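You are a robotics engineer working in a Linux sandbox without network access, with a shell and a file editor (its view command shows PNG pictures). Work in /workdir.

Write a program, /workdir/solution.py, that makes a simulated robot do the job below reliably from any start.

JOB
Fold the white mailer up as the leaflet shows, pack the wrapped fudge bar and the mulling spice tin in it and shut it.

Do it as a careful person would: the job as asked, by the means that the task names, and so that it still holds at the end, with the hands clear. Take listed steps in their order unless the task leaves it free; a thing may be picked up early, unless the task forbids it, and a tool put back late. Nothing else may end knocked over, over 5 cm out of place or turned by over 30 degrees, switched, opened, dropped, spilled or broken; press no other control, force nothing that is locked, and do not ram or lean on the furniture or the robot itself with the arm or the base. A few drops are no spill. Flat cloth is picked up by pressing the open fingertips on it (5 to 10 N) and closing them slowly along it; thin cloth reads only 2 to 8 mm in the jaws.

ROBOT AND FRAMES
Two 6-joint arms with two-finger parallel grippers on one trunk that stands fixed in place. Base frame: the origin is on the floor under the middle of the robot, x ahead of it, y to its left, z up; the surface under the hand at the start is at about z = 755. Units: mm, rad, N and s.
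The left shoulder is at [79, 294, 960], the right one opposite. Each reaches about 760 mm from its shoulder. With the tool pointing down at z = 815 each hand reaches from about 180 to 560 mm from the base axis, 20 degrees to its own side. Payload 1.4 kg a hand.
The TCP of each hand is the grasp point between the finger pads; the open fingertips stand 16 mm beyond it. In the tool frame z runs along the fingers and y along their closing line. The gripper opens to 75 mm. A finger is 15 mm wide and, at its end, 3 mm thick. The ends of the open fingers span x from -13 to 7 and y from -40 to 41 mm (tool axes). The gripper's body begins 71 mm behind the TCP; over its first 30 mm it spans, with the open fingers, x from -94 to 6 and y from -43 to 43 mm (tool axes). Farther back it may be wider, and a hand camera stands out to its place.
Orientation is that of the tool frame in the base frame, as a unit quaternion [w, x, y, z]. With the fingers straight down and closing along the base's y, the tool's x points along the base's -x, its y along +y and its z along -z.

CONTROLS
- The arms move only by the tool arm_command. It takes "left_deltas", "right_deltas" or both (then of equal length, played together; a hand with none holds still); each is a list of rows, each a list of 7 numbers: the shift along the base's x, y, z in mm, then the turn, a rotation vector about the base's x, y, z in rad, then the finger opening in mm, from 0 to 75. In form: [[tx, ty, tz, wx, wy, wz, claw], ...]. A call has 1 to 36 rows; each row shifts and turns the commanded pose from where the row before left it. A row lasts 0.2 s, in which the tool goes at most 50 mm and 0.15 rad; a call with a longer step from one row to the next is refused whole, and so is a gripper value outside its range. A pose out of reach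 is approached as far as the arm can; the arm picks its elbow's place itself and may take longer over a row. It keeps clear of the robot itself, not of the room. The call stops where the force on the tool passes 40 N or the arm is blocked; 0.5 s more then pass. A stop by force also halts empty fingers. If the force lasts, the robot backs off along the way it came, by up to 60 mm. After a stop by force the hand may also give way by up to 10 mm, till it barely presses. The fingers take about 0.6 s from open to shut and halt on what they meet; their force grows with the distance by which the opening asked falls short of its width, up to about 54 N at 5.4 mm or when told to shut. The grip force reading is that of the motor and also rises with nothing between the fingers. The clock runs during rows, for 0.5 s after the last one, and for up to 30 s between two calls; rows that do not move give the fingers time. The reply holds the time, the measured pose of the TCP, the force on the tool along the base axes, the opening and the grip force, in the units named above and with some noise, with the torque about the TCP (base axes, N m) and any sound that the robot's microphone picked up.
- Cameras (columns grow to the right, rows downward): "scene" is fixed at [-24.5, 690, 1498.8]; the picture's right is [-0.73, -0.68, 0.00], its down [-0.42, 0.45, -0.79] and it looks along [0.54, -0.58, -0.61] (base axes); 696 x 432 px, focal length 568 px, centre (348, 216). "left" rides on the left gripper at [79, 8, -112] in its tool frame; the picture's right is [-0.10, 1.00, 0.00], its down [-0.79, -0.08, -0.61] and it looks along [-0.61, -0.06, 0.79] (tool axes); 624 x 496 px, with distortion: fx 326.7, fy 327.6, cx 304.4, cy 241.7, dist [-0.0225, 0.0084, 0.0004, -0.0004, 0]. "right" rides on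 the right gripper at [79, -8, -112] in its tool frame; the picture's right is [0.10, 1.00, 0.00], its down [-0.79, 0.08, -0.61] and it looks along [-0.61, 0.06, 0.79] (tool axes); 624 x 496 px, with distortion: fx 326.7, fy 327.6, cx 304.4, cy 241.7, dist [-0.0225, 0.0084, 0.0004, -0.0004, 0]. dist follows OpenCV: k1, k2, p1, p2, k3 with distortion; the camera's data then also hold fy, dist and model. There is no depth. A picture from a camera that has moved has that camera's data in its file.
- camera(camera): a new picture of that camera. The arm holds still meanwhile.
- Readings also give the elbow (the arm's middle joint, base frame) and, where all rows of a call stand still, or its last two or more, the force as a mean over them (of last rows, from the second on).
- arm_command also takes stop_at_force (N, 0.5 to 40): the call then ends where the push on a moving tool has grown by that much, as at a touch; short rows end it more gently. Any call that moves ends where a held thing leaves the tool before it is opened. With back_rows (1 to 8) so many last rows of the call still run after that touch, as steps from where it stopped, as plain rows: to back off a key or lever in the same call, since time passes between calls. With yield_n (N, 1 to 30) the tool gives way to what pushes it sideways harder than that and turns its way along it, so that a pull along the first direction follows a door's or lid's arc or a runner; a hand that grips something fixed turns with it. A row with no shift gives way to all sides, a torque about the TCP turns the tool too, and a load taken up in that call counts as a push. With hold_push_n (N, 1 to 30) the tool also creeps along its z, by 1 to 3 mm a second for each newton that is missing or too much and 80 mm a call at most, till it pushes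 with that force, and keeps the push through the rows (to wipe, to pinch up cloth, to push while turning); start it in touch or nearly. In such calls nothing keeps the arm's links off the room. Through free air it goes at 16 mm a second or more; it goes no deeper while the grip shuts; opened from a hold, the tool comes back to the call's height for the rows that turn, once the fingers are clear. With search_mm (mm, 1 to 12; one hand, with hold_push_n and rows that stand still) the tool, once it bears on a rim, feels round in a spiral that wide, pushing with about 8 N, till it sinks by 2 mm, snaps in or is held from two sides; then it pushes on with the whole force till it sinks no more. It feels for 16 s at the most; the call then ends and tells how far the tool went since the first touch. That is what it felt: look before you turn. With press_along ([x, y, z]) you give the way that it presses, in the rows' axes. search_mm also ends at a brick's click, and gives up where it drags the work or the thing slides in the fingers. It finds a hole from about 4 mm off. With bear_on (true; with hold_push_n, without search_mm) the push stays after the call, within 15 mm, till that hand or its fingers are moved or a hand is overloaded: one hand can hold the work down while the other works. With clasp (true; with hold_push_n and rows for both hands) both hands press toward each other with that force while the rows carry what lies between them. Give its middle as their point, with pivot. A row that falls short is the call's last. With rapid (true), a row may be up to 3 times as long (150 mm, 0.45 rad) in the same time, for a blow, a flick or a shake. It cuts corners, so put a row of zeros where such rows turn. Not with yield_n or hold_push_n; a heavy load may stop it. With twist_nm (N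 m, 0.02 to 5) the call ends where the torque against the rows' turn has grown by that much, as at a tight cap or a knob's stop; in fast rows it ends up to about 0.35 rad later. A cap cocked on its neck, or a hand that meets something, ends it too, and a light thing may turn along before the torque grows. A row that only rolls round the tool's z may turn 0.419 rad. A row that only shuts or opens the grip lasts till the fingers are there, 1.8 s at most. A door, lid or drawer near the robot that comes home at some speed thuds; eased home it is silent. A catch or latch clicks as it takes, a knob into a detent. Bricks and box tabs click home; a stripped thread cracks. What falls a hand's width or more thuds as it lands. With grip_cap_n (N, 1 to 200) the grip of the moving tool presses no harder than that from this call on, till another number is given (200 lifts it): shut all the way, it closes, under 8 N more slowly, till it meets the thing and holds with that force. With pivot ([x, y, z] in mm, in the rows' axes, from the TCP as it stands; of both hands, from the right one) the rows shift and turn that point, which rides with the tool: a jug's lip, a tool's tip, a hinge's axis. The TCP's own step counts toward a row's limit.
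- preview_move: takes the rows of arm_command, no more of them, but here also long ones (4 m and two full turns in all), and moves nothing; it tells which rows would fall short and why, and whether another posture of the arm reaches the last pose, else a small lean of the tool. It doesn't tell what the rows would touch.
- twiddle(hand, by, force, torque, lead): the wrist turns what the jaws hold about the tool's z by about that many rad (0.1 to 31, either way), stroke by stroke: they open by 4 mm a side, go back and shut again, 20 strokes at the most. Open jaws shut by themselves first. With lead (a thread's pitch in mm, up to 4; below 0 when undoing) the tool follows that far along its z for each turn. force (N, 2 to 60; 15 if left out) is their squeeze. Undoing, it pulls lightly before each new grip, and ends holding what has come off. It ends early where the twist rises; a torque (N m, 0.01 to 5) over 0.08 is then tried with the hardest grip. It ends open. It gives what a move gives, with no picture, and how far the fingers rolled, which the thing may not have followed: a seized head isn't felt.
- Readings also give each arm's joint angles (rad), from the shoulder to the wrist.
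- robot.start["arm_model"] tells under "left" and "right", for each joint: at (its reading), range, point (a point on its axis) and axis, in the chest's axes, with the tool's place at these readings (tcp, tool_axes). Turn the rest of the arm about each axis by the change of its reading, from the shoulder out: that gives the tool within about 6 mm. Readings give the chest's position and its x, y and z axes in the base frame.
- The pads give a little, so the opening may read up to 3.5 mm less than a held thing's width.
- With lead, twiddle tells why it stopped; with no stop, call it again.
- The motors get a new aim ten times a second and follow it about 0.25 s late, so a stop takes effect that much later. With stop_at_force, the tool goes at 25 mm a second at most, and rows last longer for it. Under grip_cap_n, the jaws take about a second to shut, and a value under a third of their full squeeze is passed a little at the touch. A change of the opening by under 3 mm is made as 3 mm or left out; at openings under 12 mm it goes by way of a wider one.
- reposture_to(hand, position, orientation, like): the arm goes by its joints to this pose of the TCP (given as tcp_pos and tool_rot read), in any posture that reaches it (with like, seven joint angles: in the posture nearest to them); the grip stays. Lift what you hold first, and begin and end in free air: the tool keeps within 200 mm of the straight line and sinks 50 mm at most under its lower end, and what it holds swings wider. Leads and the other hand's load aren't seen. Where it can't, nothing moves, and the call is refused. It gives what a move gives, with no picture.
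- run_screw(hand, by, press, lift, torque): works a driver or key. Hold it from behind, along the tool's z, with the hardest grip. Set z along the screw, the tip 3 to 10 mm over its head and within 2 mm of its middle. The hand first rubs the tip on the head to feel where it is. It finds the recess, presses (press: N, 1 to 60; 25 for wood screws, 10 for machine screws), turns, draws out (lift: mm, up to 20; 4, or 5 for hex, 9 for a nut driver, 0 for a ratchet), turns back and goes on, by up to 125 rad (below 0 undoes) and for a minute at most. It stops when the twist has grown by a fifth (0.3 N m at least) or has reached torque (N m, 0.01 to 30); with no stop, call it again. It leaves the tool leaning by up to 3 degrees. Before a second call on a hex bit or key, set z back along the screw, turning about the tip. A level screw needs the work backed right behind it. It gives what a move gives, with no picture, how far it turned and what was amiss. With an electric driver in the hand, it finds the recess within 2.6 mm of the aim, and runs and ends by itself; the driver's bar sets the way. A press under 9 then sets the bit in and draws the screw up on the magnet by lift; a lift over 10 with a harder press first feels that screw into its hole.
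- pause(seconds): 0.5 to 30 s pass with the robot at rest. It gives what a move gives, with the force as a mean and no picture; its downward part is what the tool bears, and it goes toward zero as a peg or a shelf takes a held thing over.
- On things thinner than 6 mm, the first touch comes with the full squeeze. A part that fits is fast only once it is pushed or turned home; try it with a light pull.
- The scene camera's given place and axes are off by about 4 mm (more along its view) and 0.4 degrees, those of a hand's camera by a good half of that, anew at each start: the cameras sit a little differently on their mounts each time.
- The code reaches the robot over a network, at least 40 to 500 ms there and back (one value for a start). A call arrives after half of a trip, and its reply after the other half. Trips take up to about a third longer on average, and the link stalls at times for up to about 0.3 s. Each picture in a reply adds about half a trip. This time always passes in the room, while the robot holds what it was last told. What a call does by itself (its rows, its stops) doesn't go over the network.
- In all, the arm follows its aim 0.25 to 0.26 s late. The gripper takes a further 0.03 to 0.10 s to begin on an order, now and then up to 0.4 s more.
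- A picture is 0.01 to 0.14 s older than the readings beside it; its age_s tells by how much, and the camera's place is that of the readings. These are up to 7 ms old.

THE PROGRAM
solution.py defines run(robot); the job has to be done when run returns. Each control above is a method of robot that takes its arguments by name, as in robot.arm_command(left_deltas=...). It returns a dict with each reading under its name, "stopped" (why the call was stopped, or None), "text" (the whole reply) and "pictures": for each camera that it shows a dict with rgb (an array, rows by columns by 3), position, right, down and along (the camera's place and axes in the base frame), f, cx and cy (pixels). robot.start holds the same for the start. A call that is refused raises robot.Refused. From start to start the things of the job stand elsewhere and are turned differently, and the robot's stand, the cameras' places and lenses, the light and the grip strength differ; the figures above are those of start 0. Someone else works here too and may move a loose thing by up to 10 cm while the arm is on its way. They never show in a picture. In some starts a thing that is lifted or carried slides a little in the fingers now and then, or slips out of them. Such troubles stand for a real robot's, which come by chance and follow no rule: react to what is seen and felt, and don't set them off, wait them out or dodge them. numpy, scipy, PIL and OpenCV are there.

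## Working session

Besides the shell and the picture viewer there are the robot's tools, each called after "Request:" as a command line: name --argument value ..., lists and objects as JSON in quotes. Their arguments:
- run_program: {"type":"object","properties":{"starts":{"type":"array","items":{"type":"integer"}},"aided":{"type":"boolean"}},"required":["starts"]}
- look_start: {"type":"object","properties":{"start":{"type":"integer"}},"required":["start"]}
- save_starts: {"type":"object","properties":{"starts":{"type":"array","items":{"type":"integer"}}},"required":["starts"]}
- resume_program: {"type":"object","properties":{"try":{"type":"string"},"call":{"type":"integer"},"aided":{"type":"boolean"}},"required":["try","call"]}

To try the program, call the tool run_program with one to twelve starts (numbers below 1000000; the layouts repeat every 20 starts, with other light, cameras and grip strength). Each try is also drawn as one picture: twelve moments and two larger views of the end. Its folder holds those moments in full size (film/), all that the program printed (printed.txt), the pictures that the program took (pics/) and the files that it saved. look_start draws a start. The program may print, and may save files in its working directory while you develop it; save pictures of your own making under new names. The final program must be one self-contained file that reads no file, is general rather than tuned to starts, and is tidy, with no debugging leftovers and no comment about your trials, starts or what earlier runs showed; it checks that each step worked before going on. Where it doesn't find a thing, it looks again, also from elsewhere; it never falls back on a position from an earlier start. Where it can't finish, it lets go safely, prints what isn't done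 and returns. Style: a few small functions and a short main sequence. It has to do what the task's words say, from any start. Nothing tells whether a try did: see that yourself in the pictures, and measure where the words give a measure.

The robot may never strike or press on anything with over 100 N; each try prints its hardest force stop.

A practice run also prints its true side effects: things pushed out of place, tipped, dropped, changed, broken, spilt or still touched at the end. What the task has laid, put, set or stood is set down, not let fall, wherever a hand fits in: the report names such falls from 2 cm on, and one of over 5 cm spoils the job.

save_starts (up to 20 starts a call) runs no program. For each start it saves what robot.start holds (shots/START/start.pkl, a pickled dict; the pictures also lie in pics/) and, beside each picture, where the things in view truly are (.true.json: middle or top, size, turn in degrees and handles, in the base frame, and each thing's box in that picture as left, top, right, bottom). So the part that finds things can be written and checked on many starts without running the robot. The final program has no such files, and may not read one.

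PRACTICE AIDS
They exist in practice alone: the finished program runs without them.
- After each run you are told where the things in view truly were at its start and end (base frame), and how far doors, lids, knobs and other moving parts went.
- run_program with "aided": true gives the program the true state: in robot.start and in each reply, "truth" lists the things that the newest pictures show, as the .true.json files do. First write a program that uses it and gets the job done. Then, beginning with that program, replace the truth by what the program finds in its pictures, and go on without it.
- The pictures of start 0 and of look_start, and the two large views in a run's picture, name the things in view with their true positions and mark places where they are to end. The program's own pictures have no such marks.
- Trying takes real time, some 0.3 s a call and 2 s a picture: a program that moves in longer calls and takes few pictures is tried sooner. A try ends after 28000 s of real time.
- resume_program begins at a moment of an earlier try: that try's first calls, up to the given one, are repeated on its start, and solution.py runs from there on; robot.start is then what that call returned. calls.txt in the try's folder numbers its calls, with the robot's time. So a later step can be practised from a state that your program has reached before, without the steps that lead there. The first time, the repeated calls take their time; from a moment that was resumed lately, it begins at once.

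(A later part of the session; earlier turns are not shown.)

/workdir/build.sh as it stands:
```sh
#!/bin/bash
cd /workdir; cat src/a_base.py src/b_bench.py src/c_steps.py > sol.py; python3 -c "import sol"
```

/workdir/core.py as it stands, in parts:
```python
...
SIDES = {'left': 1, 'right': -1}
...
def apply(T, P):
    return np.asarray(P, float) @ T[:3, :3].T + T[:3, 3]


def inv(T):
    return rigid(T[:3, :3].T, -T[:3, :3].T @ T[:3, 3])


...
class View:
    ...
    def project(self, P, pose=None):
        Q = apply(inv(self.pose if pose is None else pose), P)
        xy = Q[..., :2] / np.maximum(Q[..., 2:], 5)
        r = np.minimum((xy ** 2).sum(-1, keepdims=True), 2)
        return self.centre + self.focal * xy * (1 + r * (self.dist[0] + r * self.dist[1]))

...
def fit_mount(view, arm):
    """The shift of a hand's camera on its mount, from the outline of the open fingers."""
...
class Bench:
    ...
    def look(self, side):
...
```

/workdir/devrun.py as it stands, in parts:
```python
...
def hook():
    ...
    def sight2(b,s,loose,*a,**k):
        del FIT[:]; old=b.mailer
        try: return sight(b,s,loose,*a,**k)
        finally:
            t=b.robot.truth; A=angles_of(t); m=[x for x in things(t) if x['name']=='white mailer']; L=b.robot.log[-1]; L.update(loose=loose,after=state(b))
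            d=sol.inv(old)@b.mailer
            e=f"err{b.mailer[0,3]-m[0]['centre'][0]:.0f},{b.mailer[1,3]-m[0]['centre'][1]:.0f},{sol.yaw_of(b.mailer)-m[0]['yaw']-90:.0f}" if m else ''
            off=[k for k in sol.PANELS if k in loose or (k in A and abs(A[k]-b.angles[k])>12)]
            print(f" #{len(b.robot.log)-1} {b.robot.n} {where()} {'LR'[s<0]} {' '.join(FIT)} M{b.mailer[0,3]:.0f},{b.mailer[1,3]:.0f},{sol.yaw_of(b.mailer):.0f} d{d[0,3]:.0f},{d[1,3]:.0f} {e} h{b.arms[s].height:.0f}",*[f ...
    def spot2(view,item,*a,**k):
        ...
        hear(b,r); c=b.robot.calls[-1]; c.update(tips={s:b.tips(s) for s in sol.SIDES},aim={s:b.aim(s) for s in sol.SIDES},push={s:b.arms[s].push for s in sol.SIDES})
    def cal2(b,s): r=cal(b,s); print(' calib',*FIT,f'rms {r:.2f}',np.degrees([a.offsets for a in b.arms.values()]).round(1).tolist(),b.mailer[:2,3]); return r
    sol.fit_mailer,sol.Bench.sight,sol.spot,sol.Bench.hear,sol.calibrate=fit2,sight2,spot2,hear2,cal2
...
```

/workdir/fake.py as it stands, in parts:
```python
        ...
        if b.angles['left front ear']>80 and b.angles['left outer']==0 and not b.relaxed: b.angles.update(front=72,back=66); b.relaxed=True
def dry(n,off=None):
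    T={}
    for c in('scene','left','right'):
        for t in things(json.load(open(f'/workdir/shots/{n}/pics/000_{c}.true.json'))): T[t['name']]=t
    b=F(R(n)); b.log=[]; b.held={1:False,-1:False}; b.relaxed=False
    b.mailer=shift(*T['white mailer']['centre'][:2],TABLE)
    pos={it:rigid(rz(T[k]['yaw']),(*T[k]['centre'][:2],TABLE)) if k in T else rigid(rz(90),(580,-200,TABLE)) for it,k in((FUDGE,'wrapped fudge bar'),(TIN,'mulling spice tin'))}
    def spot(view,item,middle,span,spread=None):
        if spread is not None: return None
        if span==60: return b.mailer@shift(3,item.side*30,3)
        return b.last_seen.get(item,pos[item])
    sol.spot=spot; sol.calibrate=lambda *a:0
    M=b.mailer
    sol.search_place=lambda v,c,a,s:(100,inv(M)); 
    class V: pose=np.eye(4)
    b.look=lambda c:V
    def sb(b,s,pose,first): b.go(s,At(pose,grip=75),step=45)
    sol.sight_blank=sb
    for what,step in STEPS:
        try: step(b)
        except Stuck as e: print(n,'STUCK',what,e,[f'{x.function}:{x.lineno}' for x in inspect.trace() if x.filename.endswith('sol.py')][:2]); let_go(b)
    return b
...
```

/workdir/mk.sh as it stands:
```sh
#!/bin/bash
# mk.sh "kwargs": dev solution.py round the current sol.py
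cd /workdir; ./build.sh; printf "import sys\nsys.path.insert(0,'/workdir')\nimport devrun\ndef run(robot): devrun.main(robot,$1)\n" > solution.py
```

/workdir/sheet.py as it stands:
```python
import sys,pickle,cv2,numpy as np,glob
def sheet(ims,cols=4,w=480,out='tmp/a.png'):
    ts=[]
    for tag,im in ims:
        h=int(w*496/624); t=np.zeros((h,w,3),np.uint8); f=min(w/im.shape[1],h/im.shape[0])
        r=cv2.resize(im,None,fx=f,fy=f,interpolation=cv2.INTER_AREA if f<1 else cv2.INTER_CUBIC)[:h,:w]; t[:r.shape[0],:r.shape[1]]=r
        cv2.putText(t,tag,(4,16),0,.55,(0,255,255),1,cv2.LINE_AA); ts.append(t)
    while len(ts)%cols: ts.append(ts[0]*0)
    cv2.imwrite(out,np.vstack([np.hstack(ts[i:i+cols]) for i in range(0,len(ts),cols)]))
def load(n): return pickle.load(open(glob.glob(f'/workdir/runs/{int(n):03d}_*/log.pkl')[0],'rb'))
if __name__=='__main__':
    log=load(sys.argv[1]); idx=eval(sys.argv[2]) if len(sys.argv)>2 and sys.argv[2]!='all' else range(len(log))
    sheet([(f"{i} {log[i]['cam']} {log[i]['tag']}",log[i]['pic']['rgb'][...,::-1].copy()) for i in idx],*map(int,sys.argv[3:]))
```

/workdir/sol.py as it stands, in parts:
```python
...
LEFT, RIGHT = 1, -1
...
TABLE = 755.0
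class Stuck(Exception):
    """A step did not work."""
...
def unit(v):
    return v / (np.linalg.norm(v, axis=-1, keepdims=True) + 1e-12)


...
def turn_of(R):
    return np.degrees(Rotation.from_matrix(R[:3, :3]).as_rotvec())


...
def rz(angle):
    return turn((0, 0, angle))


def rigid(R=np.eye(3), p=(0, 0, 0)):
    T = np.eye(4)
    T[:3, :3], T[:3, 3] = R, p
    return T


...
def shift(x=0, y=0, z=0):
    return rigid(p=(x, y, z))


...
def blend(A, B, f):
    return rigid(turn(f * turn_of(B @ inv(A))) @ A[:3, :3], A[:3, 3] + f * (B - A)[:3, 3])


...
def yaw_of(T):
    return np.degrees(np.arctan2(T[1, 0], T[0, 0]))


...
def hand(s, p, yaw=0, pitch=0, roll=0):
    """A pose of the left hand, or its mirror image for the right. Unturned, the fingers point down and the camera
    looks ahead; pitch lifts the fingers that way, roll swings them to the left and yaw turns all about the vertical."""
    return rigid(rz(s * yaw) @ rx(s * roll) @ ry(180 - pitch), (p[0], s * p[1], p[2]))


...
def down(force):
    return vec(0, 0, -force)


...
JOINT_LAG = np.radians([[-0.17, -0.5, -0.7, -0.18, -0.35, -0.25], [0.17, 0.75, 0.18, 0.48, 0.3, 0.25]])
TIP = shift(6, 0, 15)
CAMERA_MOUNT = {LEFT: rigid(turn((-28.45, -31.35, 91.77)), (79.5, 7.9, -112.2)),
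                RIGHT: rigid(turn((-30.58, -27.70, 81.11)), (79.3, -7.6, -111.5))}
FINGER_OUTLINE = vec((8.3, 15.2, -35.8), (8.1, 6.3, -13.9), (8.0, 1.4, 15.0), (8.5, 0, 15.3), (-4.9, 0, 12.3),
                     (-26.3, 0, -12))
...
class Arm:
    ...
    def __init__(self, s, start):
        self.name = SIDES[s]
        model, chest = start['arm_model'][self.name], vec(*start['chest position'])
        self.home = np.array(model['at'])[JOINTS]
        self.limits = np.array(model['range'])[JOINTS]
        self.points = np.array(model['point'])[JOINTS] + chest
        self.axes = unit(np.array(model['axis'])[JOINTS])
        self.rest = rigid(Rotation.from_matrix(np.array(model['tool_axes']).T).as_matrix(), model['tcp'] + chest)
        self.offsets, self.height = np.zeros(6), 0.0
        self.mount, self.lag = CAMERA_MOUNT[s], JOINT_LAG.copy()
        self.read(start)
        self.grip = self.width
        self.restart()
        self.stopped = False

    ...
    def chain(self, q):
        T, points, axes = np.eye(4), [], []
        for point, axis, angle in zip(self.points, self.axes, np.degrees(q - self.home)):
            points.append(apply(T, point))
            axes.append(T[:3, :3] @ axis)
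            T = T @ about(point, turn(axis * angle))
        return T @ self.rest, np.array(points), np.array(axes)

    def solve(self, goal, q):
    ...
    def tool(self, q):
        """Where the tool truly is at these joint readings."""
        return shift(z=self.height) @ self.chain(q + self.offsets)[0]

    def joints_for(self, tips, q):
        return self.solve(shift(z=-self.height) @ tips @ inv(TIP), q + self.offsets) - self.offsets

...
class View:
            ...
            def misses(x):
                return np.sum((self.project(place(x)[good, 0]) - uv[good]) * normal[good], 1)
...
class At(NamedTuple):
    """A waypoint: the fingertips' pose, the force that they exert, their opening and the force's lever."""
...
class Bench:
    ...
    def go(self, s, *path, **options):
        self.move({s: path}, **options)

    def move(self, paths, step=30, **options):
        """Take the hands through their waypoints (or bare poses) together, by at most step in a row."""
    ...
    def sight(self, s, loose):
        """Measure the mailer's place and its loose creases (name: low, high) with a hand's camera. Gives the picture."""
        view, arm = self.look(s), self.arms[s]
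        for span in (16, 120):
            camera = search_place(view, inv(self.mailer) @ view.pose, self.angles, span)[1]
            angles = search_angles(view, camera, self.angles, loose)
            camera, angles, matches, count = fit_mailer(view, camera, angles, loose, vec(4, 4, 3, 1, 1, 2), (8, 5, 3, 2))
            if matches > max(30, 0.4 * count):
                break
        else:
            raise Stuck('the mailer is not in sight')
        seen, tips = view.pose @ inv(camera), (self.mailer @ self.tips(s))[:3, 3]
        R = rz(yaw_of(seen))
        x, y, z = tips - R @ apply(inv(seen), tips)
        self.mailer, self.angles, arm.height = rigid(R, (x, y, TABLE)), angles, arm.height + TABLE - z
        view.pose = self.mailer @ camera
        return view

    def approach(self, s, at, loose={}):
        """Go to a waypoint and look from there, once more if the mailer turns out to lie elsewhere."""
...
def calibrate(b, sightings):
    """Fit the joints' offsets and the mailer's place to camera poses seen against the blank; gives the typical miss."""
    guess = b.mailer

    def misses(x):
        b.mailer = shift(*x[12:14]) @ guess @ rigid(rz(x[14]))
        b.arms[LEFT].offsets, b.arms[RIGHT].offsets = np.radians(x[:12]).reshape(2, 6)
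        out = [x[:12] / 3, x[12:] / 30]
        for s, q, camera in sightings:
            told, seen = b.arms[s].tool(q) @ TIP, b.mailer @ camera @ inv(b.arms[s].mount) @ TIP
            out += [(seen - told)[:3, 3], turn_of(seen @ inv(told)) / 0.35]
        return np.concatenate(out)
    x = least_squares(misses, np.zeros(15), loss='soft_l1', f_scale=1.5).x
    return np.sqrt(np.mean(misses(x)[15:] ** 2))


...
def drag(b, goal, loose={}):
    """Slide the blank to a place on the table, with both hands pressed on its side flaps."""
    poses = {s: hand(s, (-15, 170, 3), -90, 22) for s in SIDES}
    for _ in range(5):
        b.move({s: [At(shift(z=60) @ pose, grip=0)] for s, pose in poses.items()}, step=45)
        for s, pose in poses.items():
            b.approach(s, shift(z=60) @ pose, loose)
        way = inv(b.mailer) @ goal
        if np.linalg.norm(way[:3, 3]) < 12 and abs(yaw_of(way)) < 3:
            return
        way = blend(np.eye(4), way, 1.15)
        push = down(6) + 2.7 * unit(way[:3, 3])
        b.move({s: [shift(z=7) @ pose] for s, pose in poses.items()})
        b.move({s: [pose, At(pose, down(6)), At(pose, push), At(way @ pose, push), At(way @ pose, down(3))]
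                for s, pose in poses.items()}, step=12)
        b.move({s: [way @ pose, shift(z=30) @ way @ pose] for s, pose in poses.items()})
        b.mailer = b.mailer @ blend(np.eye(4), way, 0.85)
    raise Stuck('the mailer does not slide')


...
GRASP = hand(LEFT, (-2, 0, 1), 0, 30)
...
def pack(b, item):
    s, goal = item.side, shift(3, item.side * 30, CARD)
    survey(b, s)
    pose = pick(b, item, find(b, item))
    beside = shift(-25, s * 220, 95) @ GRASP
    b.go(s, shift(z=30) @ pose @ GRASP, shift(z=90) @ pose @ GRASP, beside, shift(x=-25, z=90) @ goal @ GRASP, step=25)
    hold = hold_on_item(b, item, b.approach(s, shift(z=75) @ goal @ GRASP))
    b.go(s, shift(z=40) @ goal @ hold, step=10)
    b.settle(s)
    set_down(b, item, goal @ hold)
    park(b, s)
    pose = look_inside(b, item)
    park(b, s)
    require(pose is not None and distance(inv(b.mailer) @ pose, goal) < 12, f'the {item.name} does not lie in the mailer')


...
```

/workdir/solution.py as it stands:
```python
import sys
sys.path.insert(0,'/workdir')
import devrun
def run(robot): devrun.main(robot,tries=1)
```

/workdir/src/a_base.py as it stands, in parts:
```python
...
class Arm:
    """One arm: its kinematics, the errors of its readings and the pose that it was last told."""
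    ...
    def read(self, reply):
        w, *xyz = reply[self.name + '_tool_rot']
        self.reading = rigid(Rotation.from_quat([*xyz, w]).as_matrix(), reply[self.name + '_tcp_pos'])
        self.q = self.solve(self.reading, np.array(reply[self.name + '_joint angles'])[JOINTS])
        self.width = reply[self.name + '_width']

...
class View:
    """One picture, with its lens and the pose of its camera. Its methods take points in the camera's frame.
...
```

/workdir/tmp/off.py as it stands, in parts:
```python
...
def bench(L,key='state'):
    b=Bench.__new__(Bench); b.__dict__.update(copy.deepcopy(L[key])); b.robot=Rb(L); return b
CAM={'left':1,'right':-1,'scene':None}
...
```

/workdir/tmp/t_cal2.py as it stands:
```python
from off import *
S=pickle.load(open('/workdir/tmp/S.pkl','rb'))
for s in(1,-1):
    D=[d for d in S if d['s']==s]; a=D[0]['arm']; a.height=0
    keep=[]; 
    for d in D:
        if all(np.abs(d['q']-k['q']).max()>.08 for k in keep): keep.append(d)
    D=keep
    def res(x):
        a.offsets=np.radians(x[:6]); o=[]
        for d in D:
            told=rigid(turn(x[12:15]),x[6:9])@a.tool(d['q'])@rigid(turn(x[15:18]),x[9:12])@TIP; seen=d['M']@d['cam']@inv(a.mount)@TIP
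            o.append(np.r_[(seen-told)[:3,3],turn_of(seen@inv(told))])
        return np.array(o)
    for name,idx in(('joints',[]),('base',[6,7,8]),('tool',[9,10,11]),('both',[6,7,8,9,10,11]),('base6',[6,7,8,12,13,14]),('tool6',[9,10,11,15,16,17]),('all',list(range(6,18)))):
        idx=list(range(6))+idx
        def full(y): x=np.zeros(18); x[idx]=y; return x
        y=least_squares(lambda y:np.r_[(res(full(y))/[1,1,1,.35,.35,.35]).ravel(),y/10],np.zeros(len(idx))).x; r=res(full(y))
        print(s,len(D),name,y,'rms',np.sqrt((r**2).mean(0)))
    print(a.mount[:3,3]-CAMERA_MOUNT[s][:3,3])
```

```bash
cd /workdir && grep -n -A32 "def fit_mount" core.py | cut -c1-170; grep -n "FINGER_OUTLINE =" -A2 core.py; cd tmp; cat > t_mount.py <<'E'
from off import *
log=load(int(sys.argv[1])); ims=[]
for i in range(1,9):
    L=log[i]; s=CAM[L['cam']]; b=bench(L); a=b.arms[s]; a.mount=CAMERA_MOUNT[s]; v=b.look(s); m=fit_mount(v,a); print(i,s,a.width,m[:3,3])
    if i in(1,5):
        im=cv2.resize(v.rgb[...,::-1],None,fx=2,fy=2)
        for t in SIDES:
            P=v.project(apply(inv(m),FINGER_OUTLINE*(1,t,1)+(0,t*a.width/2,0))); cv2.polylines(im,[((P+.5)*2).astype('i4')],False,(0,0,255),1)
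        ims.append(im[450:,250:1000])
cv2.imwrite('a.png',np.hstack(ims))
E
python3 t_mount.py 58
```

```text
245:def fit_mount(view, arm):
246-    """The shift of a hand's camera on its mount, from the outline of the open fingers."""
247-    lines = [along_lines(FINGER_EDGE * (1, s, 1) + (0, s * arm.width / 2, 0), 1.5) for s in (1, -1)]
248-    P = np.vstack([p for p, _ in lines])
249-    T = np.vstack([lines[0][1], -lines[1][1]])
250-    base = MOUNT[arm.side]
251-    outward = np.cross(T, P - base[:3, 3])
252-    dark = -cv2.GaussianBlur(view.rgb.max(-1).astype('f4'), (0, 0), 0.6)
253-    x = np.zeros(3)
254-    for reach in (14, 8, 4, 2.5):
255-        uv, n, strength = view.find_edges(P, -unit(outward), T, reach, rigid(p=x) @ base, dark)
256-        good = strength > 6
257-
258-        def misses(x):
259-            return np.r_[np.sum((view.project(P, rigid(p=x) @ base) - uv) * n, 1)[good], x * 0.05]
260-        x = least_squares(misses, x, loss='cauchy', f_scale=reach / 5).x
261-    return x, good.mean(), np.median(np.abs(misses(x)))
262-
263-
264-# ---------------------------------------------------------------- the mailer
265-
266-def mirrored(half):
267-    return half + [(x, -y) for x, y in half[::-1]]
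268-
269-
270-def mailer_panels():
271-    """name: (parent, point on the crease, axis of the fold, outline of the free edges), flat on the table."""
272-    ear = [(57.3, 87), (57.3, 133), (60.5, 137), (98, 137), (113, 112), (114, 87)]
273-    wing = [(118, 79), (121, 92), (127, 101), (137, 111), (150, 122), (162, 131), (196, 131), (215, 79)]
274-    front = [(-54, 86.5), (-116, 86.5), (-116, 10.5), (-108.5, 7.5), (-105.5, 0.1)]
275-    flap = [(220, 74), (257, 74), (265, 72.5), (271, 68), (275.5, 62), (277, 54)]
276-    panels = {'base': (None, (0, 0), (1, 0, 0), mirrored([(-54, 88), (54, 88)])),
277-              'front': ('base', (-54, 0), (0, 1, 0), mirrored(front)),
1 1 75.0 [  83.2    6.6 -111.9]
2 1 75.0 [  81.3    9.9 -111.6]
3 1 75.0 [  84.5    5.3 -113.7]
4 1 75.0 [  83.6    8.9 -112.6]
5 -1 75.0 [  78.8   -6.3 -110.6]
6 -1 75.0 [  80.7   -3.9 -110.7]
7 -1 75.0 [  81.7  -10.5 -111.5]
8 -1 75.0 [  79.2   -6.5 -111.1]
```

View /workdir/tmp/a.png

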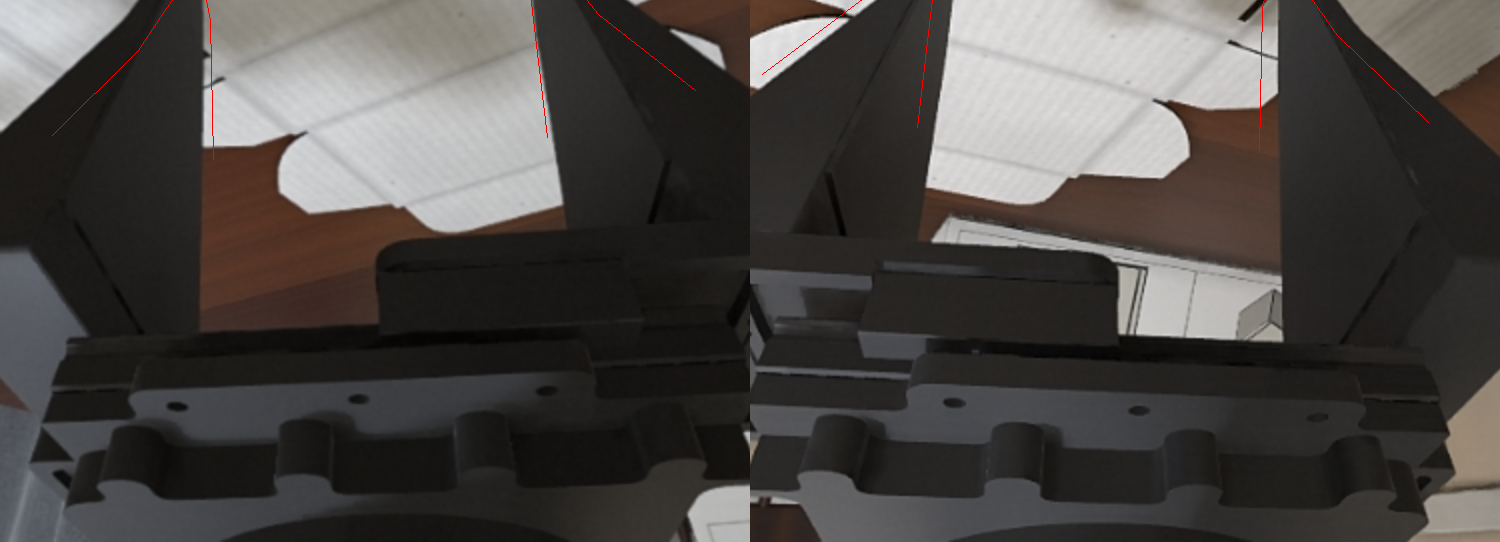

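```bash
cd /workdir && cat > sub.py <<'E'
def sub(f,a,b,n=1):
    f={'a':'src/a_base.py','b':'src/b_bench.py','c':'src/c_steps.py'}.get(f,f); f='/workdir/'+f
    t=open(f).read(); assert t.count(a)==n,(f,a,t.count(a)); open(f,'w').write(t.replace(a,b))
def between(f,a,b,new):
    """Replace from the start of a up to (not including) b."""
    f={'a':'src/a_base.py','b':'src/b_bench.py','c':'src/c_steps.py'}.get(f,f); f='/workdir/'+f
    t=open(f).read(); assert t.count(a)==1,(a,t.count(a)); i=t.index(a); j=t.index(b,i+1) if b else len(t); open(f,'w').write(t[:i]+new+t[j:])
E
python3 -c "
from sub import *
sub('a','s * np.cross(p - eye, t)','s * np.cross(t, p - eye)')"; ./build.sh; cd tmp; python3 t_mount.py 58; cat > t_m2.py <<'E'
from off import *
for n in range(0,20,2):
    st=pickle.load(open(f'/workdir/shots/{n}/start.pkl','rb'))
    print(n,*[(fit_mount(View(st['pictures'][SIDES[s]]),Arm(s,st))-CAMERA_MOUNT[s])[:3,3] for s in SIDES])
E
python3 t_m2.py
```

```text
1 1 75.0 [  76.1    7.1 -113.2]
2 1 75.0 [  76.1    7.1 -113.3]
3 1 75.0 [  76.1    7.1 -113.3]
4 1 75.0 [  76.1    7.1 -113.1]
5 -1 75.0 [  77.9  -10.3 -113. ]
6 -1 75.0 [  77.9  -10.3 -113. ]
7 -1 75.0 [  77.9  -10.4 -113. ]
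8 -1 75.0 [  77.9  -10.3 -113. ]
0 [-0.5 -0.9  0.2] [ 5.   0.3 -6.6]
2 [-1.4  2.  -2. ] [ 1.4  0.9 -1.5]
4 [-3.1 -1.6  0.6] [ 1.8  1.3 -5.4]
6 [-0.1 -0.9 -3.7] [0.9 1.2 0.5]
8 [ 1.5 -1.9  1.8] [ 2.8  0.1 -3.4]
10 [2.9 0.3 0.1] [ 1.3  0.  -4.1]
12 [ 0.7 -0.8 -2.8] [ 0.7 -0.2 -3.5]
14 [-2.1 -0.1 -0.5] [-0.1  0.2 -3.6]
16 [ 2.1  1.8 -3. ] [ 1.3 -0.4 -4.8]
18 [ 3.  -2.6 -3.7] [-2.   1.6 -0.4]
```

```bash
cd /workdir/tmp && python3 - <<'E'
from off import *
S=pickle.load(open('S.pkl','rb'))
for d in S: d['arm'].mount=rigid(CAMERA_MOUNT[d['s']][:3,:3],{1:(76.1,7.1,-113.2),-1:(77.9,-10.35,-113)}[d['s']])
pickle.dump(S,open('S.pkl','wb'))
E
python3 t_cal2.py | grep -v "6 \[\|all"
```

```text
1 12 joints [-1.2  0.6 -0.9  2.1 -1.  -1.4] rms [2.4 1.9 0.9 0.2 0.2 0.2]
1 12 base [-0.5 -0.4  0.5  1.5 -1.  -0.7  7.5  2.5  0.6] rms [1.6 0.7 0.9 0.2 0.1 0.1]
1 12 tool [-1.4  0.5 -1.5  2.8 -1.  -1.7  0.  -1.   3.1] rms [2.2 1.6 0.9 0.2 0.2 0.2]
1 12 both [-0.2 -0.1  0.4  1.3 -1.  -0.5  6.9  6.3  2.1 -1.9 -0.8  1.5] rms [1.1 0.7 0.7 0.2 0.2 0.1]
[-3.4 -0.8 -1. ]
-1 7 joints [ 0.2 -1.9  2.6 -2.4  0.   4.4] rms [1.5 1.4 2.1 0.2 0.2 0.1]
-1 7 base [ 0.1  0.6  0.6 -3.1 -0.1  4.3 -8.3 -6.   6.6] rms [0.4 0.4 0.6 0.2 0.2 0.1]
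-1 7 tool [ 0.6 -0.7  2.9 -4.1  0.   4.8  0.3 -0.5 -8.7] rms [0.6 1.2 1.1 0.2 0.2 0.1]
-1 7 both [-0.1  0.6  0.6 -3.  -0.1  4.2 -8.6 -4.9  7.1  0.6  0.2  0.2] rms [0.4 0.3 0.6 0.1 0.2 0.1]
[-1.4 -2.8 -1.5]
```

```bash
cd /workdir && python3 - <<'E'
from sub import *
sub('a',"self.offsets, self.height = np.zeros(6), 0.0","self.offsets, self.bias = np.zeros(6), np.zeros(3)")
sub('a',"return shift(z=self.height) @ self.chain(q + self.offsets)[0]","return shift(*self.bias) @ self.chain(q + self.offsets)[0]")
sub('a',"self.solve(shift(z=-self.height) @ tips","self.solve(shift(*-self.bias) @ tips")
sub('a',"TIP = shift(6, 0, 15)","JOINT_ERROR = np.radians([0.7, 0.7, 0.7, 2.5, 2.5, 2.5])\nTIP = shift(6, 0, 15)")
sub('b',"self.mailer, self.angles, arm.height = rigid(R, (x, y, TABLE)), angles, arm.height + TABLE - z","self.mailer, self.angles, arm.bias = rigid(R, (x, y, TABLE)), angles, arm.bias + (0, 0, TABLE - z)")
between('b',"    def misses(x):\n        b.mailer","        for s, q, camera",'''    def misses(x):
        b.mailer, out = shift(*30 * x[18:20]) @ guess @ rigid(rz(30 * x[20])), [x]
        for arm, errors in zip(b.arms.values(), x[:18].reshape(2, 9)):
            arm.offsets, arm.bias = errors[:6] * JOINT_ERROR, errors[6:] * 7
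''')
sub('b',"np.zeros(15), loss","np.zeros(21), loss"); sub('b',"misses(x)[15:]","misses(x)[21:]")
sub('b',"Fit the joints' offsets and the mailer's place","Fit the arms' errors and the mailer's place")
sub('devrun.py',"b.arms[s].height","b.arms[s].bias[2]"); sub('devrun.py',".round(1).tolist(),b.mailer[:2,3])",".round(1).tolist(),*[a.bias for a in b.arms.values()],b.mailer[:2,3])")
E
./build.sh; cd tmp; cat > t_cal4.py <<'E'
from off import *
S=pickle.load(open('S.pkl','rb'))
class B: pass
b=B(); b.arms={s:next(d['arm'] for d in S if d['s']==s) for s in SIDES}; b.mailer=shift(330,85,TABLE)
print(calibrate(b,[(d['s'],d['q'],d['cam']) for d in S[:8]]),b.mailer[:3,3],yaw_of(b.mailer),*[(np.degrees(a.offsets),a.bias) for a in b.arms.values()])
C=b.mailer@inv(S[0]['M'])
for d in S:
    a=b.arms[d['s']]; told=a.tool(d['q'])@TIP; seen=C@d['M']@d['cam']@inv(a.mount)@TIP
    if d['i'] in(1,2,3,4,5,6,7,8,13,14,15,17,18,22,23,24,25,30,31): print(d['i'],d['s'],(seen-told)[:3,3],turn_of(seen@inv(told)))
E
python3 t_cal4.py
```

```text
0.36884306171623693 [326.1  81.8 755. ] 0.2790697749179704 (array([-0.7, -0.1,  0.2,  1.6, -1. , -0.7]), array([7. , 3.5, 0.7])) (array([ 0. ,  0.2,  0.3, -2.1, -0.1,  4. ]), array([-6.7, -3.3,  2.6]))
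1 1 [ 0.1  0.2 -0.3] [ 0.2 -0.   0. ]
2 1 [ 0.4 -0.3  0.3] [ 0.2 -0.1  0. ]
3 1 [-0.2  0.3 -0.5] [-0.2  0.1  0.1]
4 1 [-0.1 -0.1  0.6] [-0.2 -0.1 -0.1]
5 -1 [-0.3  0.6 -0.6] [-0.   0.1 -0. ]
6 -1 [0.1 0.4 0.3] [-0.2 -0.2 -0.1]
7 -1 [ 0.4 -0.7 -0.3] [ 0.1  0.1 -0.1]
8 -1 [-0.3 -0.4  0.7] [-0.  -0.   0.2]
13 1 [-0.6 -0.6  0.7] [-0.3 -0.1  0. ]
14 1 [-0.  -0.1  0.7] [-0.3 -0.1  0. ]
15 -1 [ 0.4 -1.   0.7] [ 0.  -0.1 -0. ]
17 1 [-1.1 -0.2 -0.1] [-0.  -0.1 -0. ]
18 -1 [ 1.5 -0.6  1.1] [ 0.2 -0.2  0.1]
22 1 [ 0.8  1.7 -0.6] [ 0.   0.1 -0.1]
23 1 [ 0.9 -0.3 -2.1] [-0.   0.1 -0.7]
24 1 [ 4.  -2.  -1.8] [-0.2 -0.3 -0.3]
25 1 [-1.8  0.4 -0.5] [-0.2 -0.2  0.2]
30 1 [-2.6  0.1 -0.3] [ 0.1 -0.2 -0. ]
31 -1 [ 1.1 -0.2  1.9] [ 0.2 -0.5  0. ]
```

```bash
cd /workdir && python3 - <<'E'
from sub import *
between('c',"    poses = {s: hand(s, (-15, 170, 3), -90, 22) for s in SIDES}","    raise Stuck('the mailer does not slide')",'''    poses = {s: hand(s, (-15, 170, 3), -90, 22) for s in SIDES}
    for _ in range(5):
        b.move({s: [At(shift(z=60) @ pose, grip=0)] for s, pose in poses.items()}, step=45)
        b.approach(LEFT, shift(z=60) @ poses[LEFT], loose)
        way = inv(b.mailer) @ goal
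        if np.linalg.norm(way[:3, 3]) < 12 and abs(yaw_of(way)) < 4:
            return
        ends = {s: blend(np.eye(4), way, 1.35) @ pose for s, pose in poses.items()}
        pushes = {s: down(6) + 2.7 * unit((ends[s] - poses[s])[:3, 3]) for s in SIDES}
        b.move({s: [shift(z=7) @ pose] for s, pose in poses.items()})
        b.move({s: [pose, At(pose, down(6)), At(pose, pushes[s]), At(ends[s], pushes[s]), At(ends[s], down(3))]
                for s, pose in poses.items()}, step=12)
        b.move({s: [end, shift(z=30) @ end] for s, end in ends.items()})
        b.mailer = goal
''')
sub('c',"    b.go(s, shift(z=30) @ pose @ GRASP, shift(z=90) @ pose @ GRASP, beside,","    b.go(s, shift(z=20) @ pose @ GRASP, shift(x=-25, z=70) @ pose @ GRASP, beside,")
sub('c',"beside = shift(-25, s * 220, 95) @ GRASP","beside = shift(-25, s * 240, 95) @ GRASP")
E
sed -i 's/def dry(n,off=None):/def dry(n,off=None):/' fake.py; ./mk.sh "tries=2"; python3 fake.py r 0 10 14 2| cut -c1-300
```

```text
start 0 calls 282 rows 1833
  limits
start 10 calls 282 rows 1843
  limits
start 14 calls 282 rows 1853
  limits
start 2 calls 291 rows 1873
  limits; find_mailer:744R J4:4
```

Request:
run_program --starts '[1,5,18]' --aided true

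```text
start 1: the program ran to its end; ended at 545 s after 266 calls; force stops 0; side effects: none; picture: runs/059_start1/film.png
truly, at the start (base frame, mm): white mailer middle [325.0, 80.0, 756.0], turned -90.0 degrees; wrapped fudge bar middle [493.0, 380.0, 764.0], turned 13.0 degrees; white mailer inside top [329.0, 80.0, 758.0], turned -90.0 degrees; mulling spice tin middle [490.0, -304.0, 764.0], turned -168.0 degrees; white mailer left inner wall middle [325.0, 266.0, 756.0], turned to 0.0 degrees (shut 90.0, open 0.0); white mailer left wall top middle [325.0, 233.0, 756.0], turned to 0.0 degrees (shut 90.0, open 0.0); white mailer right inner wall middle [325.0, -106.0, 756.0], turned to 0.0 degrees (shut 90.0, open 0.0); white mailer left front ear middle [242.0, 189.0, 756.0], turned to -0.0 degrees (shut 90.0, open 0.0); white mailer left outer wall middle [325.0, 199.0, 756.0], turned to -0.0 degrees (shut 90.0, open 0.0); white mailer right wall top middle [325.0, -73.0, 756.0], turned to 0.0 degrees (shut 90.0, open 0.0); white mailer left back ear middle [408.0, 189.0, 756.0], turned to 0.0 degrees (shut 90.0, open 0.0); white mailer right outer wall middle [325.0, -39.0, 756.0], turned to -0.0 degrees (shut 90.0, open 0.0)
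truly, at the end (base frame, mm): white mailer middle [383.0, -5.0, 756.0], turned -90.0 degrees; wrapped fudge bar middle [493.0, 380.0, 764.0], turned 13.0 degrees; white mailer inside top [387.0, -5.0, 758.0], turned -90.0 degrees; mulling spice tin middle [490.0, -304.0, 764.0], turned -168.0 degrees; white mailer right lid wing middle [449.0, -104.0, 870.0], turned to -1.3 degrees (shut 90.0, open 0.0); white mailer left lid wing middle [448.0, 95.0, 870.0], turned to -2.4 degrees (shut 90.0, open 0.0); white mailer left inner wall middle [383.0, 93.0, 821.0], turned to 66.9 degrees (shut 90.0, open 0.0); white mailer left wall top middle [382.0, 121.0, 808.0], turned to 41.7 degrees (shut 90.0, open 0.0); white mailer tuck flap middle [456.0, -5.0, 948.0], turned to 0.3 degrees (shut 90.0, open 0.0); white mailer left outer wall middle [382.0, 102.0, 780.0], turned to 51.1 degrees (shut 90.0, open 0.0); white mailer right front ear middle [353.0, -90.0, 786.0], turned to 90.4 degrees (shut 90.0, open 0.0); white mailer left front ear middle [352.0, 80.0, 786.0], turned to 89.4 degrees (shut 90.0, open 0.0); white mailer right back ear middle [417.0, -88.0, 788.0], turned to 94.1 degrees (shut 90.0, open 0.0); white mailer left back ear middle [416.0, 80.0, 788.0], turned to 89.4 degrees (shut 90.0, open 0.0); white mailer lid middle [448.0, -5.0, 869.0], turned to -0.6 degrees (shut 90.0, open 0.0); white mailer right wall top middle [384.0, -158.0, 757.0], turned to 0.8 degrees (shut 90.0, open 0.0)
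truly, parts that move: white mailer left inner wall turns from 90 (shut) to 0 (open) degrees: 0 at the start, 0 to 112.5 on the way, 66.9 at the end; white mailer left wall top turns from 90 (shut) to 0 (open) degrees: 0 at the start, -0.1 to 75.7 on the way, 41.7 at the end; white mailer right inner wall turns from 90 (shut) to 0 (open) degrees: 0 at the start, 0 to 1.2 on the way, 0.5 at the end; white mailer left front ear turns from 90 (shut) to 0 (open) degrees: -0 at the start, -27.8 to 168.2 on the way, 89.4 at the end; white mailer left outer wall turns from 90 (shut) to 0 (open) degrees: -0 at the start, -0 to 90.1 on the way, 51.1 at the end; white mailer right wall top turns from 90 (shut) to 0 (open) degrees: 0 at the start, -1 to 0.8 on the way, 0.8 at the end; white mailer left back ear turns from 90 (shut) to 0 (open) degrees: 0 at the start, -42.9 to 154.1 on the way, 89.4 at the end; white mailer right outer wall turns from 90 (shut) to 0 (open) degrees: -0 at the start, -0.8 to 8 on the way, 0.5 at the end
FAILED 8 lock the left side wall

start 5: the program ran to its end; ended at 248 s after 132 calls; force stops 1, the hardest at 40 N; side effects: none; picture: runs/059_start5/film.png
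truly, at the start (base frame, mm): white mailer middle [375.0, 130.0, 756.0], turned -90.0 degrees; wrapped fudge bar middle [511.0, 474.0, 764.0], turned -93.0 degrees; white mailer inside top [379.0, 130.0, 758.0], turned -90.0 degrees; mulling spice tin middle [544.0, -192.0, 764.0], turned -44.0 degrees; white mailer left front ear middle [292.0, 239.0, 756.0], turned to -0.0 degrees (shut 90.0, open 0.0); white mailer left outer wall middle [375.0, 249.0, 756.0], turned to -0.0 degrees (shut 90.0, open 0.0); white mailer left wall top middle [375.0, 283.0, 756.0], turned to 0.0 degrees (shut 90.0, open 0.0); white mailer left inner wall middle [375.0, 316.0, 756.0], turned to 0.0 degrees (shut 90.0, open 0.0); white mailer front wall middle [291.0, 130.0, 756.0], turned to 0.0 degrees (shut 90.0, open 0.0); white mailer left back ear middle [458.0, 239.0, 756.0], turned to 0.0 degrees (shut 90.0, open 0.0); white mailer back wall middle [460.0, 130.0, 756.0], turned to -0.0 degrees (shut 90.0, open 0.0); white mailer right front ear middle [292.0, 21.0, 756.0], turned to -0.0 degrees (shut 90.0, open 0.0); white mailer left lid wing middle [543.0, 229.0, 756.0], turned to 0.0 degrees (shut 90.0, open 0.0); white mailer right outer wall middle [375.0, 11.0, 756.0], turned to -0.0 degrees (shut 90.0, open 0.0); white mailer lid middle [542.0, 130.0, 756.0], turned to -0.0 degrees (shut 90.0, open 0.0); white mailer right back ear middle [458.0, 21.0, 756.0], turned to 0.0 degrees (shut 90.0, open 0.0)
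truly, at the end (base frame, mm): white mailer middle [402.0, 1.0, 756.0], turned -90.0 degrees; wrapped fudge bar middle [511.0, 474.0, 764.0], turned -93.0 degrees; white mailer inside top [406.0, 1.0, 758.0], turned -90.0 degrees; mulling spice tin middle [544.0, -192.0, 764.0], turned -44.0 degrees; white mailer left wall top middle [402.0, 154.0, 757.0], turned to -0.1 degrees (shut 90.0, open 0.0); white mailer left lid wing middle [538.0, 98.0, 836.0], turned to 26.6 degrees (shut 90.0, open 0.0); white mailer left outer wall middle [402.0, 120.0, 757.0], turned to 0.0 degrees (shut 90.0, open 0.0); white mailer left inner wall middle [402.0, 187.0, 757.0], turned to 0.1 degrees (shut 90.0, open 0.0); white mailer left front ear middle [320.0, 110.0, 763.0], turned to 0.1 degrees (shut 90.0, open 0.0); white mailer left back ear middle [479.0, 110.0, 775.0], turned to 0.2 degrees (shut 90.0, open 0.0); white mailer right lid wing middle [544.0, -98.0, 828.0], turned to 0.0 degrees (shut 90.0, open 0.0); white mailer right back ear middle [479.0, -108.0, 775.0], turned to 0.1 degrees (shut 90.0, open 0.0); white mailer lid middle [544.0, 1.0, 828.0], turned to -0.4 degrees (shut 90.0, open 0.0); white mailer tuck flap middle [606.0, 1.0, 877.0], turned to -1.3 degrees (shut 90.0, open 0.0); white mailer front wall middle [319.0, 1.0, 763.0], turned to 13.2 degrees (shut 90.0, open 0.0); white mailer back wall middle [480.0, 1.0, 776.0], turned to 39.2 degrees (shut 90.0, open 0.0)
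truly, parts that move: white mailer left front ear turns from 90 (shut) to 0 (open) degrees: -0 at the start, -0 to 0.2 on the way, 0.1 at the end; white mailer left outer wall turns from 90 (shut) to 0 (open) degrees: -0 at the start, -0 to 0.1 on the way, 0 at the end; white mailer left wall top turns from 90 (shut) to 0 (open) degrees: 0 at the start, -0.1 to 0.3 on the way, -0.1 at the end; white mailer left inner wall turns from 90 (shut) to 0 (open) degrees: 0 at the start, 0 to 0.3 on the way, 0.1 at the end; white mailer front wall turns from 90 (shut) to 0 (open) degrees: 0 at the start, 0 to 22.2 on the way, 13.2 at the end; white mailer left back ear turns from 90 (shut) to 0 (open) degrees: 0 at the start, 0 to 0.2 on the way, 0.2 at the end; white mailer back wall turns from 90 (shut) to 0 (open) degrees: -0 at the start, -0.1 to 89.5 on the way, 39.2 at the end; white mailer right front ear turns from 90 (shut) to 0 (open) degrees: -0 at the start, -0 to 0.2 on the way, 0.1 at the end
FAILED 4 fold the front wall up

start 18: the program ran to its end; ended at 583 s after 313 calls; force stops 0; side effects: none; picture: runs/059_start18/film.png
truly, at the start (base frame, mm): white mailer middle [275.0, -70.0, 756.0], turned -90.0 degrees; wrapped fudge bar middle [369.0, 288.0, 764.0], turned 62.0 degrees; white mailer inside top [279.0, -70.0, 758.0], turned -90.0 degrees; mulling spice tin middle [405.0, -413.0, 764.0], turned -88.0 degrees; white mailer left outer wall middle [275.0, 49.0, 756.0], turned to -0.0 degrees (shut 90.0, open 0.0); white mailer left wall top middle [275.0, 83.0, 756.0], turned to 0.0 degrees (shut 90.0, open 0.0); white mailer left inner wall middle [275.0, 116.0, 756.0], turned to 0.0 degrees (shut 90.0, open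 0.0); white mailer left front ear middle [192.0, 39.0, 756.0], turned to -0.0 degrees (shut 90.0, open 0.0); white mailer left back ear middle [358.0, 39.0, 756.0], turned to 0.0 degrees (shut 90.0, open 0.0); white mailer right inner wall middle [275.0, -256.0, 756.0], turned to 0.0 degrees (shut 90.0, open 0.0); white mailer right wall top middle [275.0, -223.0, 756.0], turned to 0.0 degrees (shut 90.0, open 0.0); white mailer front wall middle [191.0, -70.0, 756.0], turned to 0.0 degrees (shut 90.0, open 0.0); white mailer right outer wall middle [275.0, -189.0, 756.0], turned to -0.0 degrees (shut 90.0, open 0.0); white mailer back wall middle [360.0, -70.0, 756.0], turned to -0.0 degrees (shut 90.0, open 0.0); white mailer right back ear middle [358.0, -179.0, 756.0], turned to 0.0 degrees (shut 90.0, open 0.0); white mailer left lid wing middle [443.0, 29.0, 756.0], turned to 0.0 degrees (shut 90.0, open 0.0)
truly, at the end (base frame, mm): white mailer middle [391.0, -4.0, 756.0], turned -91.0 degrees; wrapped fudge bar middle [367.0, 347.0, 764.0], turned 61.0 degrees; white mailer inside top [395.0, -4.0, 758.0], turned -91.0 degrees; mulling spice tin middle [405.0, -413.0, 764.0], turned -88.0 degrees; white mailer right lid wing middle [451.0, -104.0, 870.0], turned to -1.3 degrees (shut 90.0, open 0.0); white mailer left inner wall middle [394.0, 116.0, 838.0], turned to 9.5 degrees (shut 90.0, open 0.0); white mailer left lid wing middle [455.0, 95.0, 870.0], turned to -2.4 degrees (shut 90.0, open 0.0); white mailer left wall top middle [394.0, 125.0, 805.0], turned to 48.0 degrees (shut 90.0, open 0.0); white mailer tuck flap middle [457.0, -5.0, 949.0], turned to -0.1 degrees (shut 90.0, open 0.0); white mailer right front ear middle [359.0, -89.0,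 786.0], turned to 88.0 degrees (shut 90.0, open 0.0); white mailer lid middle [452.0, -5.0, 870.0], turned to -0.9 degrees (shut 90.0, open 0.0); white mailer left outer wall middle [393.0, 105.0, 779.0], turned to 48.2 degrees (shut 90.0, open 0.0); white mailer right back ear middle [422.0, -86.0, 787.0], turned to 97.9 degrees (shut 90.0, open 0.0); white mailer left front ear middle [361.0, 77.0, 786.0], turned to 101.4 degrees (shut 90.0, open 0.0); white mailer left back ear middle [425.0, 79.0, 787.0], turned to 93.7 degrees (shut 90.0, open 0.0); white mailer right outer wall middle [389.0, -123.0, 757.0], turned to 0.7 degrees (shut 90.0, open 0.0)
truly, parts that move: white mailer left outer wall turns from 90 (shut) to 0 (open) degrees: -0 at the start, -0 to 90.5 on the way, 48.2 at the end; white mailer left wall top turns from 90 (shut) to 0 (open) degrees: 0 at the start, -0.1 to 91.6 on the way, 48 at the end; white mailer left inner wall turns from 90 (shut) to 0 (open) degrees: 0 at the start, 0 to 21.3 on the way, 9.5 at the end; white mailer left front ear turns from 90 (shut) to 0 (open) degrees: -0 at the start, -27.8 to 171.6 on the way, 101.4 at the end; white mailer left back ear turns from 90 (shut) to 0 (open) degrees: 0 at the start, -41.3 to 157.7 on the way, 93.7 at the end; white mailer right inner wall turns from 90 (shut) to 0 (open) degrees: 0 at the start, 0 to 0.8 on the way, 0.4 at the end; white mailer right wall top turns from 90 (shut) to 0 (open) degrees: 0 at the start, -0.6 to 0 on the way, -0.3 at the end; white mailer front wall turns from 90 (shut) to 0 (open) degrees: 0 at the start, 0 to 148.5 on the way, 88.4 at the end
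FAILED 8 lock the left side wall
```

```bash
cd /workdir && ls runs | tail -4 && cat runs/059_start1/out.txt | cut -c1-200
```

```text
058_start1
059_start1
059_start18
059_start5
STEP 0 find the mailer call 0 t0 real0
 calib 380/422 301/314 396/411 502/512 456/474 295/321 406/428 496/506 rms 0.41 [[-0.8, -0.2, 0.3, 1.7, -1.0, -0.6], [-0.0, 0.3, 0.1, -2.0, -0.2, 3.8]] [7. 3. 1.] [-7. -3.  2.] [326.  82.]
STEP 1 find the fudge bar call 24 t44 real81
 #9 26 look_on_table:1080 fudge bar [489. 389. 759.] y14 true [493. 380. 764.] y13.0 t0
STEP 2 find the spice tin call 27 t53 real95
 #10 29 look_on_table:1080 spice tin [ 489. -308.  755.] y12 true [ 490. -304.  764.] y-168.0 t0
STEP 3 raise the lid call 30 t62 real106
 #11 32 raise_lid:863 L 478/486 M326,82,0 d-0,-0 err1,2,0 h1 back=-0/-0 LW=9
 #12 35 drag:804 L 370/413 M326,82,0 d0,-0 err1,2,0 h1
 #13 41 drag:804 L 372/413 M317,30,0 d5,-0 err3,3,0 h0
 #14 44 peel:834 L 101/115 M314,27,0 d-2,-3 err0,-0,0 h0 LW=1/0
 #15 55 peel:846 L 87/123 M320,33,-1 d5,7 err7,5,-1 h2 LW=9/16
Trouble: the left wing stays flat
 #16 61 raise_lid:863 L 488/494 M317,31,0 d-2,-2 err4,3,0 h1 back=0/0 LW=16/16
 #17 64 drag:804 L 400/426 M315,29,-0 d-2,-2 err2,1,-0 h1
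 #18 67 peel:834 L 107/115 M314,28,-0 d-1,-0 err1,0,-0 h1 LW=16/16
 #19 72 raise_lid:870 L 179/182 M312,30,0 d-2,1 err-1,2,0 h-0 LW=16/16
 #20 84 raise_lid:879 L 498/537 M315,30,-0 d3,0 err1,2,1 h1 back=44/44 LW=25/26
STEP 4 fold the front wall up call 84 t157 real258
 #21 86 fold_front:892 L 485/529 M317,31,0 d2,1 err3,3,1 h1 front=0/-0 back=44/44
 #22 89 drag:804 L 292/323 M316,29,-0 d-1,-2 err2,1,1 h1 back=45/44
 #23 95 drag:804 L 286/325 M390,1,1 d5,1 err3,2,1 h1 back=40/40
 #24 98 peel:834 L 172/190 M390,1,1 d-0,0 err3,2,1 h-2 front=0/0
 #25 111 peel:846 L 165/198 M388,0,1 d-1,-1 err2,1,1 h-2 front=13/14
  TEXT 115 fold_front:901  far as the arm can: row 2 (row 2: the arm would meet the robot's body; short by 7.0 mm and 0.0 rad)
 #26 127 fold_front:910 L 443/494 M389,3,1 d1,2 err2,4,1 h0 front=88/88 back=39/40
STEP 5 fold the back wall up call 127 t238 real420
 #27 129 fold_back:921 L 439/501 M390,3,1 d0,0 err3,4,1 h0 back=39/40
 #28 141 fold_back:932 L 204/408 M390,2,-0 d0,-1 err5,3,-0 h-1 front!88/73 back=91/91 RBE!-9/-21
STEP 6 fold the left ears in call 141 t283 real500
 #29 143 fold_ears:984 R 346/460 M387,1,1 d-3,-1 err2,2,1 h5 front=70/73 back=92/91 RBE!-9/-21
 #30 147 fold_ears:986 L 237/290 M397,18,6 d10,17 err4,2,1 h1 front=69/70 back=81/80 LFE=-12/-12 LBE=-21 LW=19/20 RBE!-9/-21
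 #31 149 fold_ears:986 L 248/342 M398,20,6 d2,2 err5,4,1 h1 front=68/70 back=81/80 LFE=-12/-12 LBE=-20 LW=20/20 RBE!-9/-21
 #32 156 fold_ears:991 L 219/323 M396,19,6 d-3,-1 err4,3,-0 h1 front=69/69 back=82/82 RBE!-9/-21
 #33 167 fold_ears:991 L 220/361 M396,20,6 d0,0 err3,4,0 h2 front=69/69 back=73/74
 #34 181 fold_ears:994 L 386/571 M394,21,6 d-2,1 err2,4,1 h2 front=70/71 back=73/74 LFE=98/100 LBE=91/92
STEP 7 fold the right ears in call 181 t370 real696
 #35 183 fold_ears:984 L 388/573 M395,22,6 d2,1 err3,5,1 h2 front=70/71 back=73/74
 #36 187 fold_ears:986 R 263/365 M395,20,6 d-1,-2 err3,3,1 h4 front=67/71 back=74/74 RFE=-11/-12 RBE=-18/-21 RW=1/0
 #37 189 fold_ears:991 R 264/362 M394,18,6 d-0,-1 err2,1,1 h5 front=68/71 back=73/74
 #38 200 fold_ears:991 R 270/395 M396,19,6 d2,0 err4,2,1 h4 front=67/71 back=70/71
 #39 214 fold_ears:994 R 384/524 M393,18,6 d-4,0 err2,1,1 h5 front=68/72 back=70/71 RFE=99/102 RBE=92/94
STEP 8 lock the left side wall call 214 t441 real858
 #40 216 lock_side:1048 R 380/520 M392,19,6 d-0,0 err1,2,1 h5 front=68/72 back=70/71
 #41 224 lock_side:1050 L 247/465 M382,-1,0 d-3,-1 err2,3,0 h2 front=89/92 back=71/72
 #42 230 lock_side:1053 L 190/436 M382,2,0 d1,3 err2,6,0 h1 front=90/92 back=89/91
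Trouble: the left tabs have not clicked
 #43 253 lock_side:1048 R 308/479 M380,2,1 d-2,0 err3,0,0 h6 front=85/88 back=85/86 LO!0/51 LT!0/42 LI!0/67
 #44 260 lock_side:1050 L 156/436 156/436 M385,0,0 d0,0 err3,5,0 h1 front=91/92 back=85/85 LI!0/67
 #45 262 lock_side:1050 L 91/294 86/293 M385,0,0 d0,0 err3,5,0 h1 front=91/92 back=85/85 LI!0/67
Trouble: the mailer is not in sight
END FAILED 8 lock the left side wall 266 M383,-5,0 y0 t0 back=85 front=88 LBE=89 LFE=89 LI=67 LO=51 LT=42 LW=-2 lid=-1 RBE=94 RFE=90 RT=1 RW=-1
```

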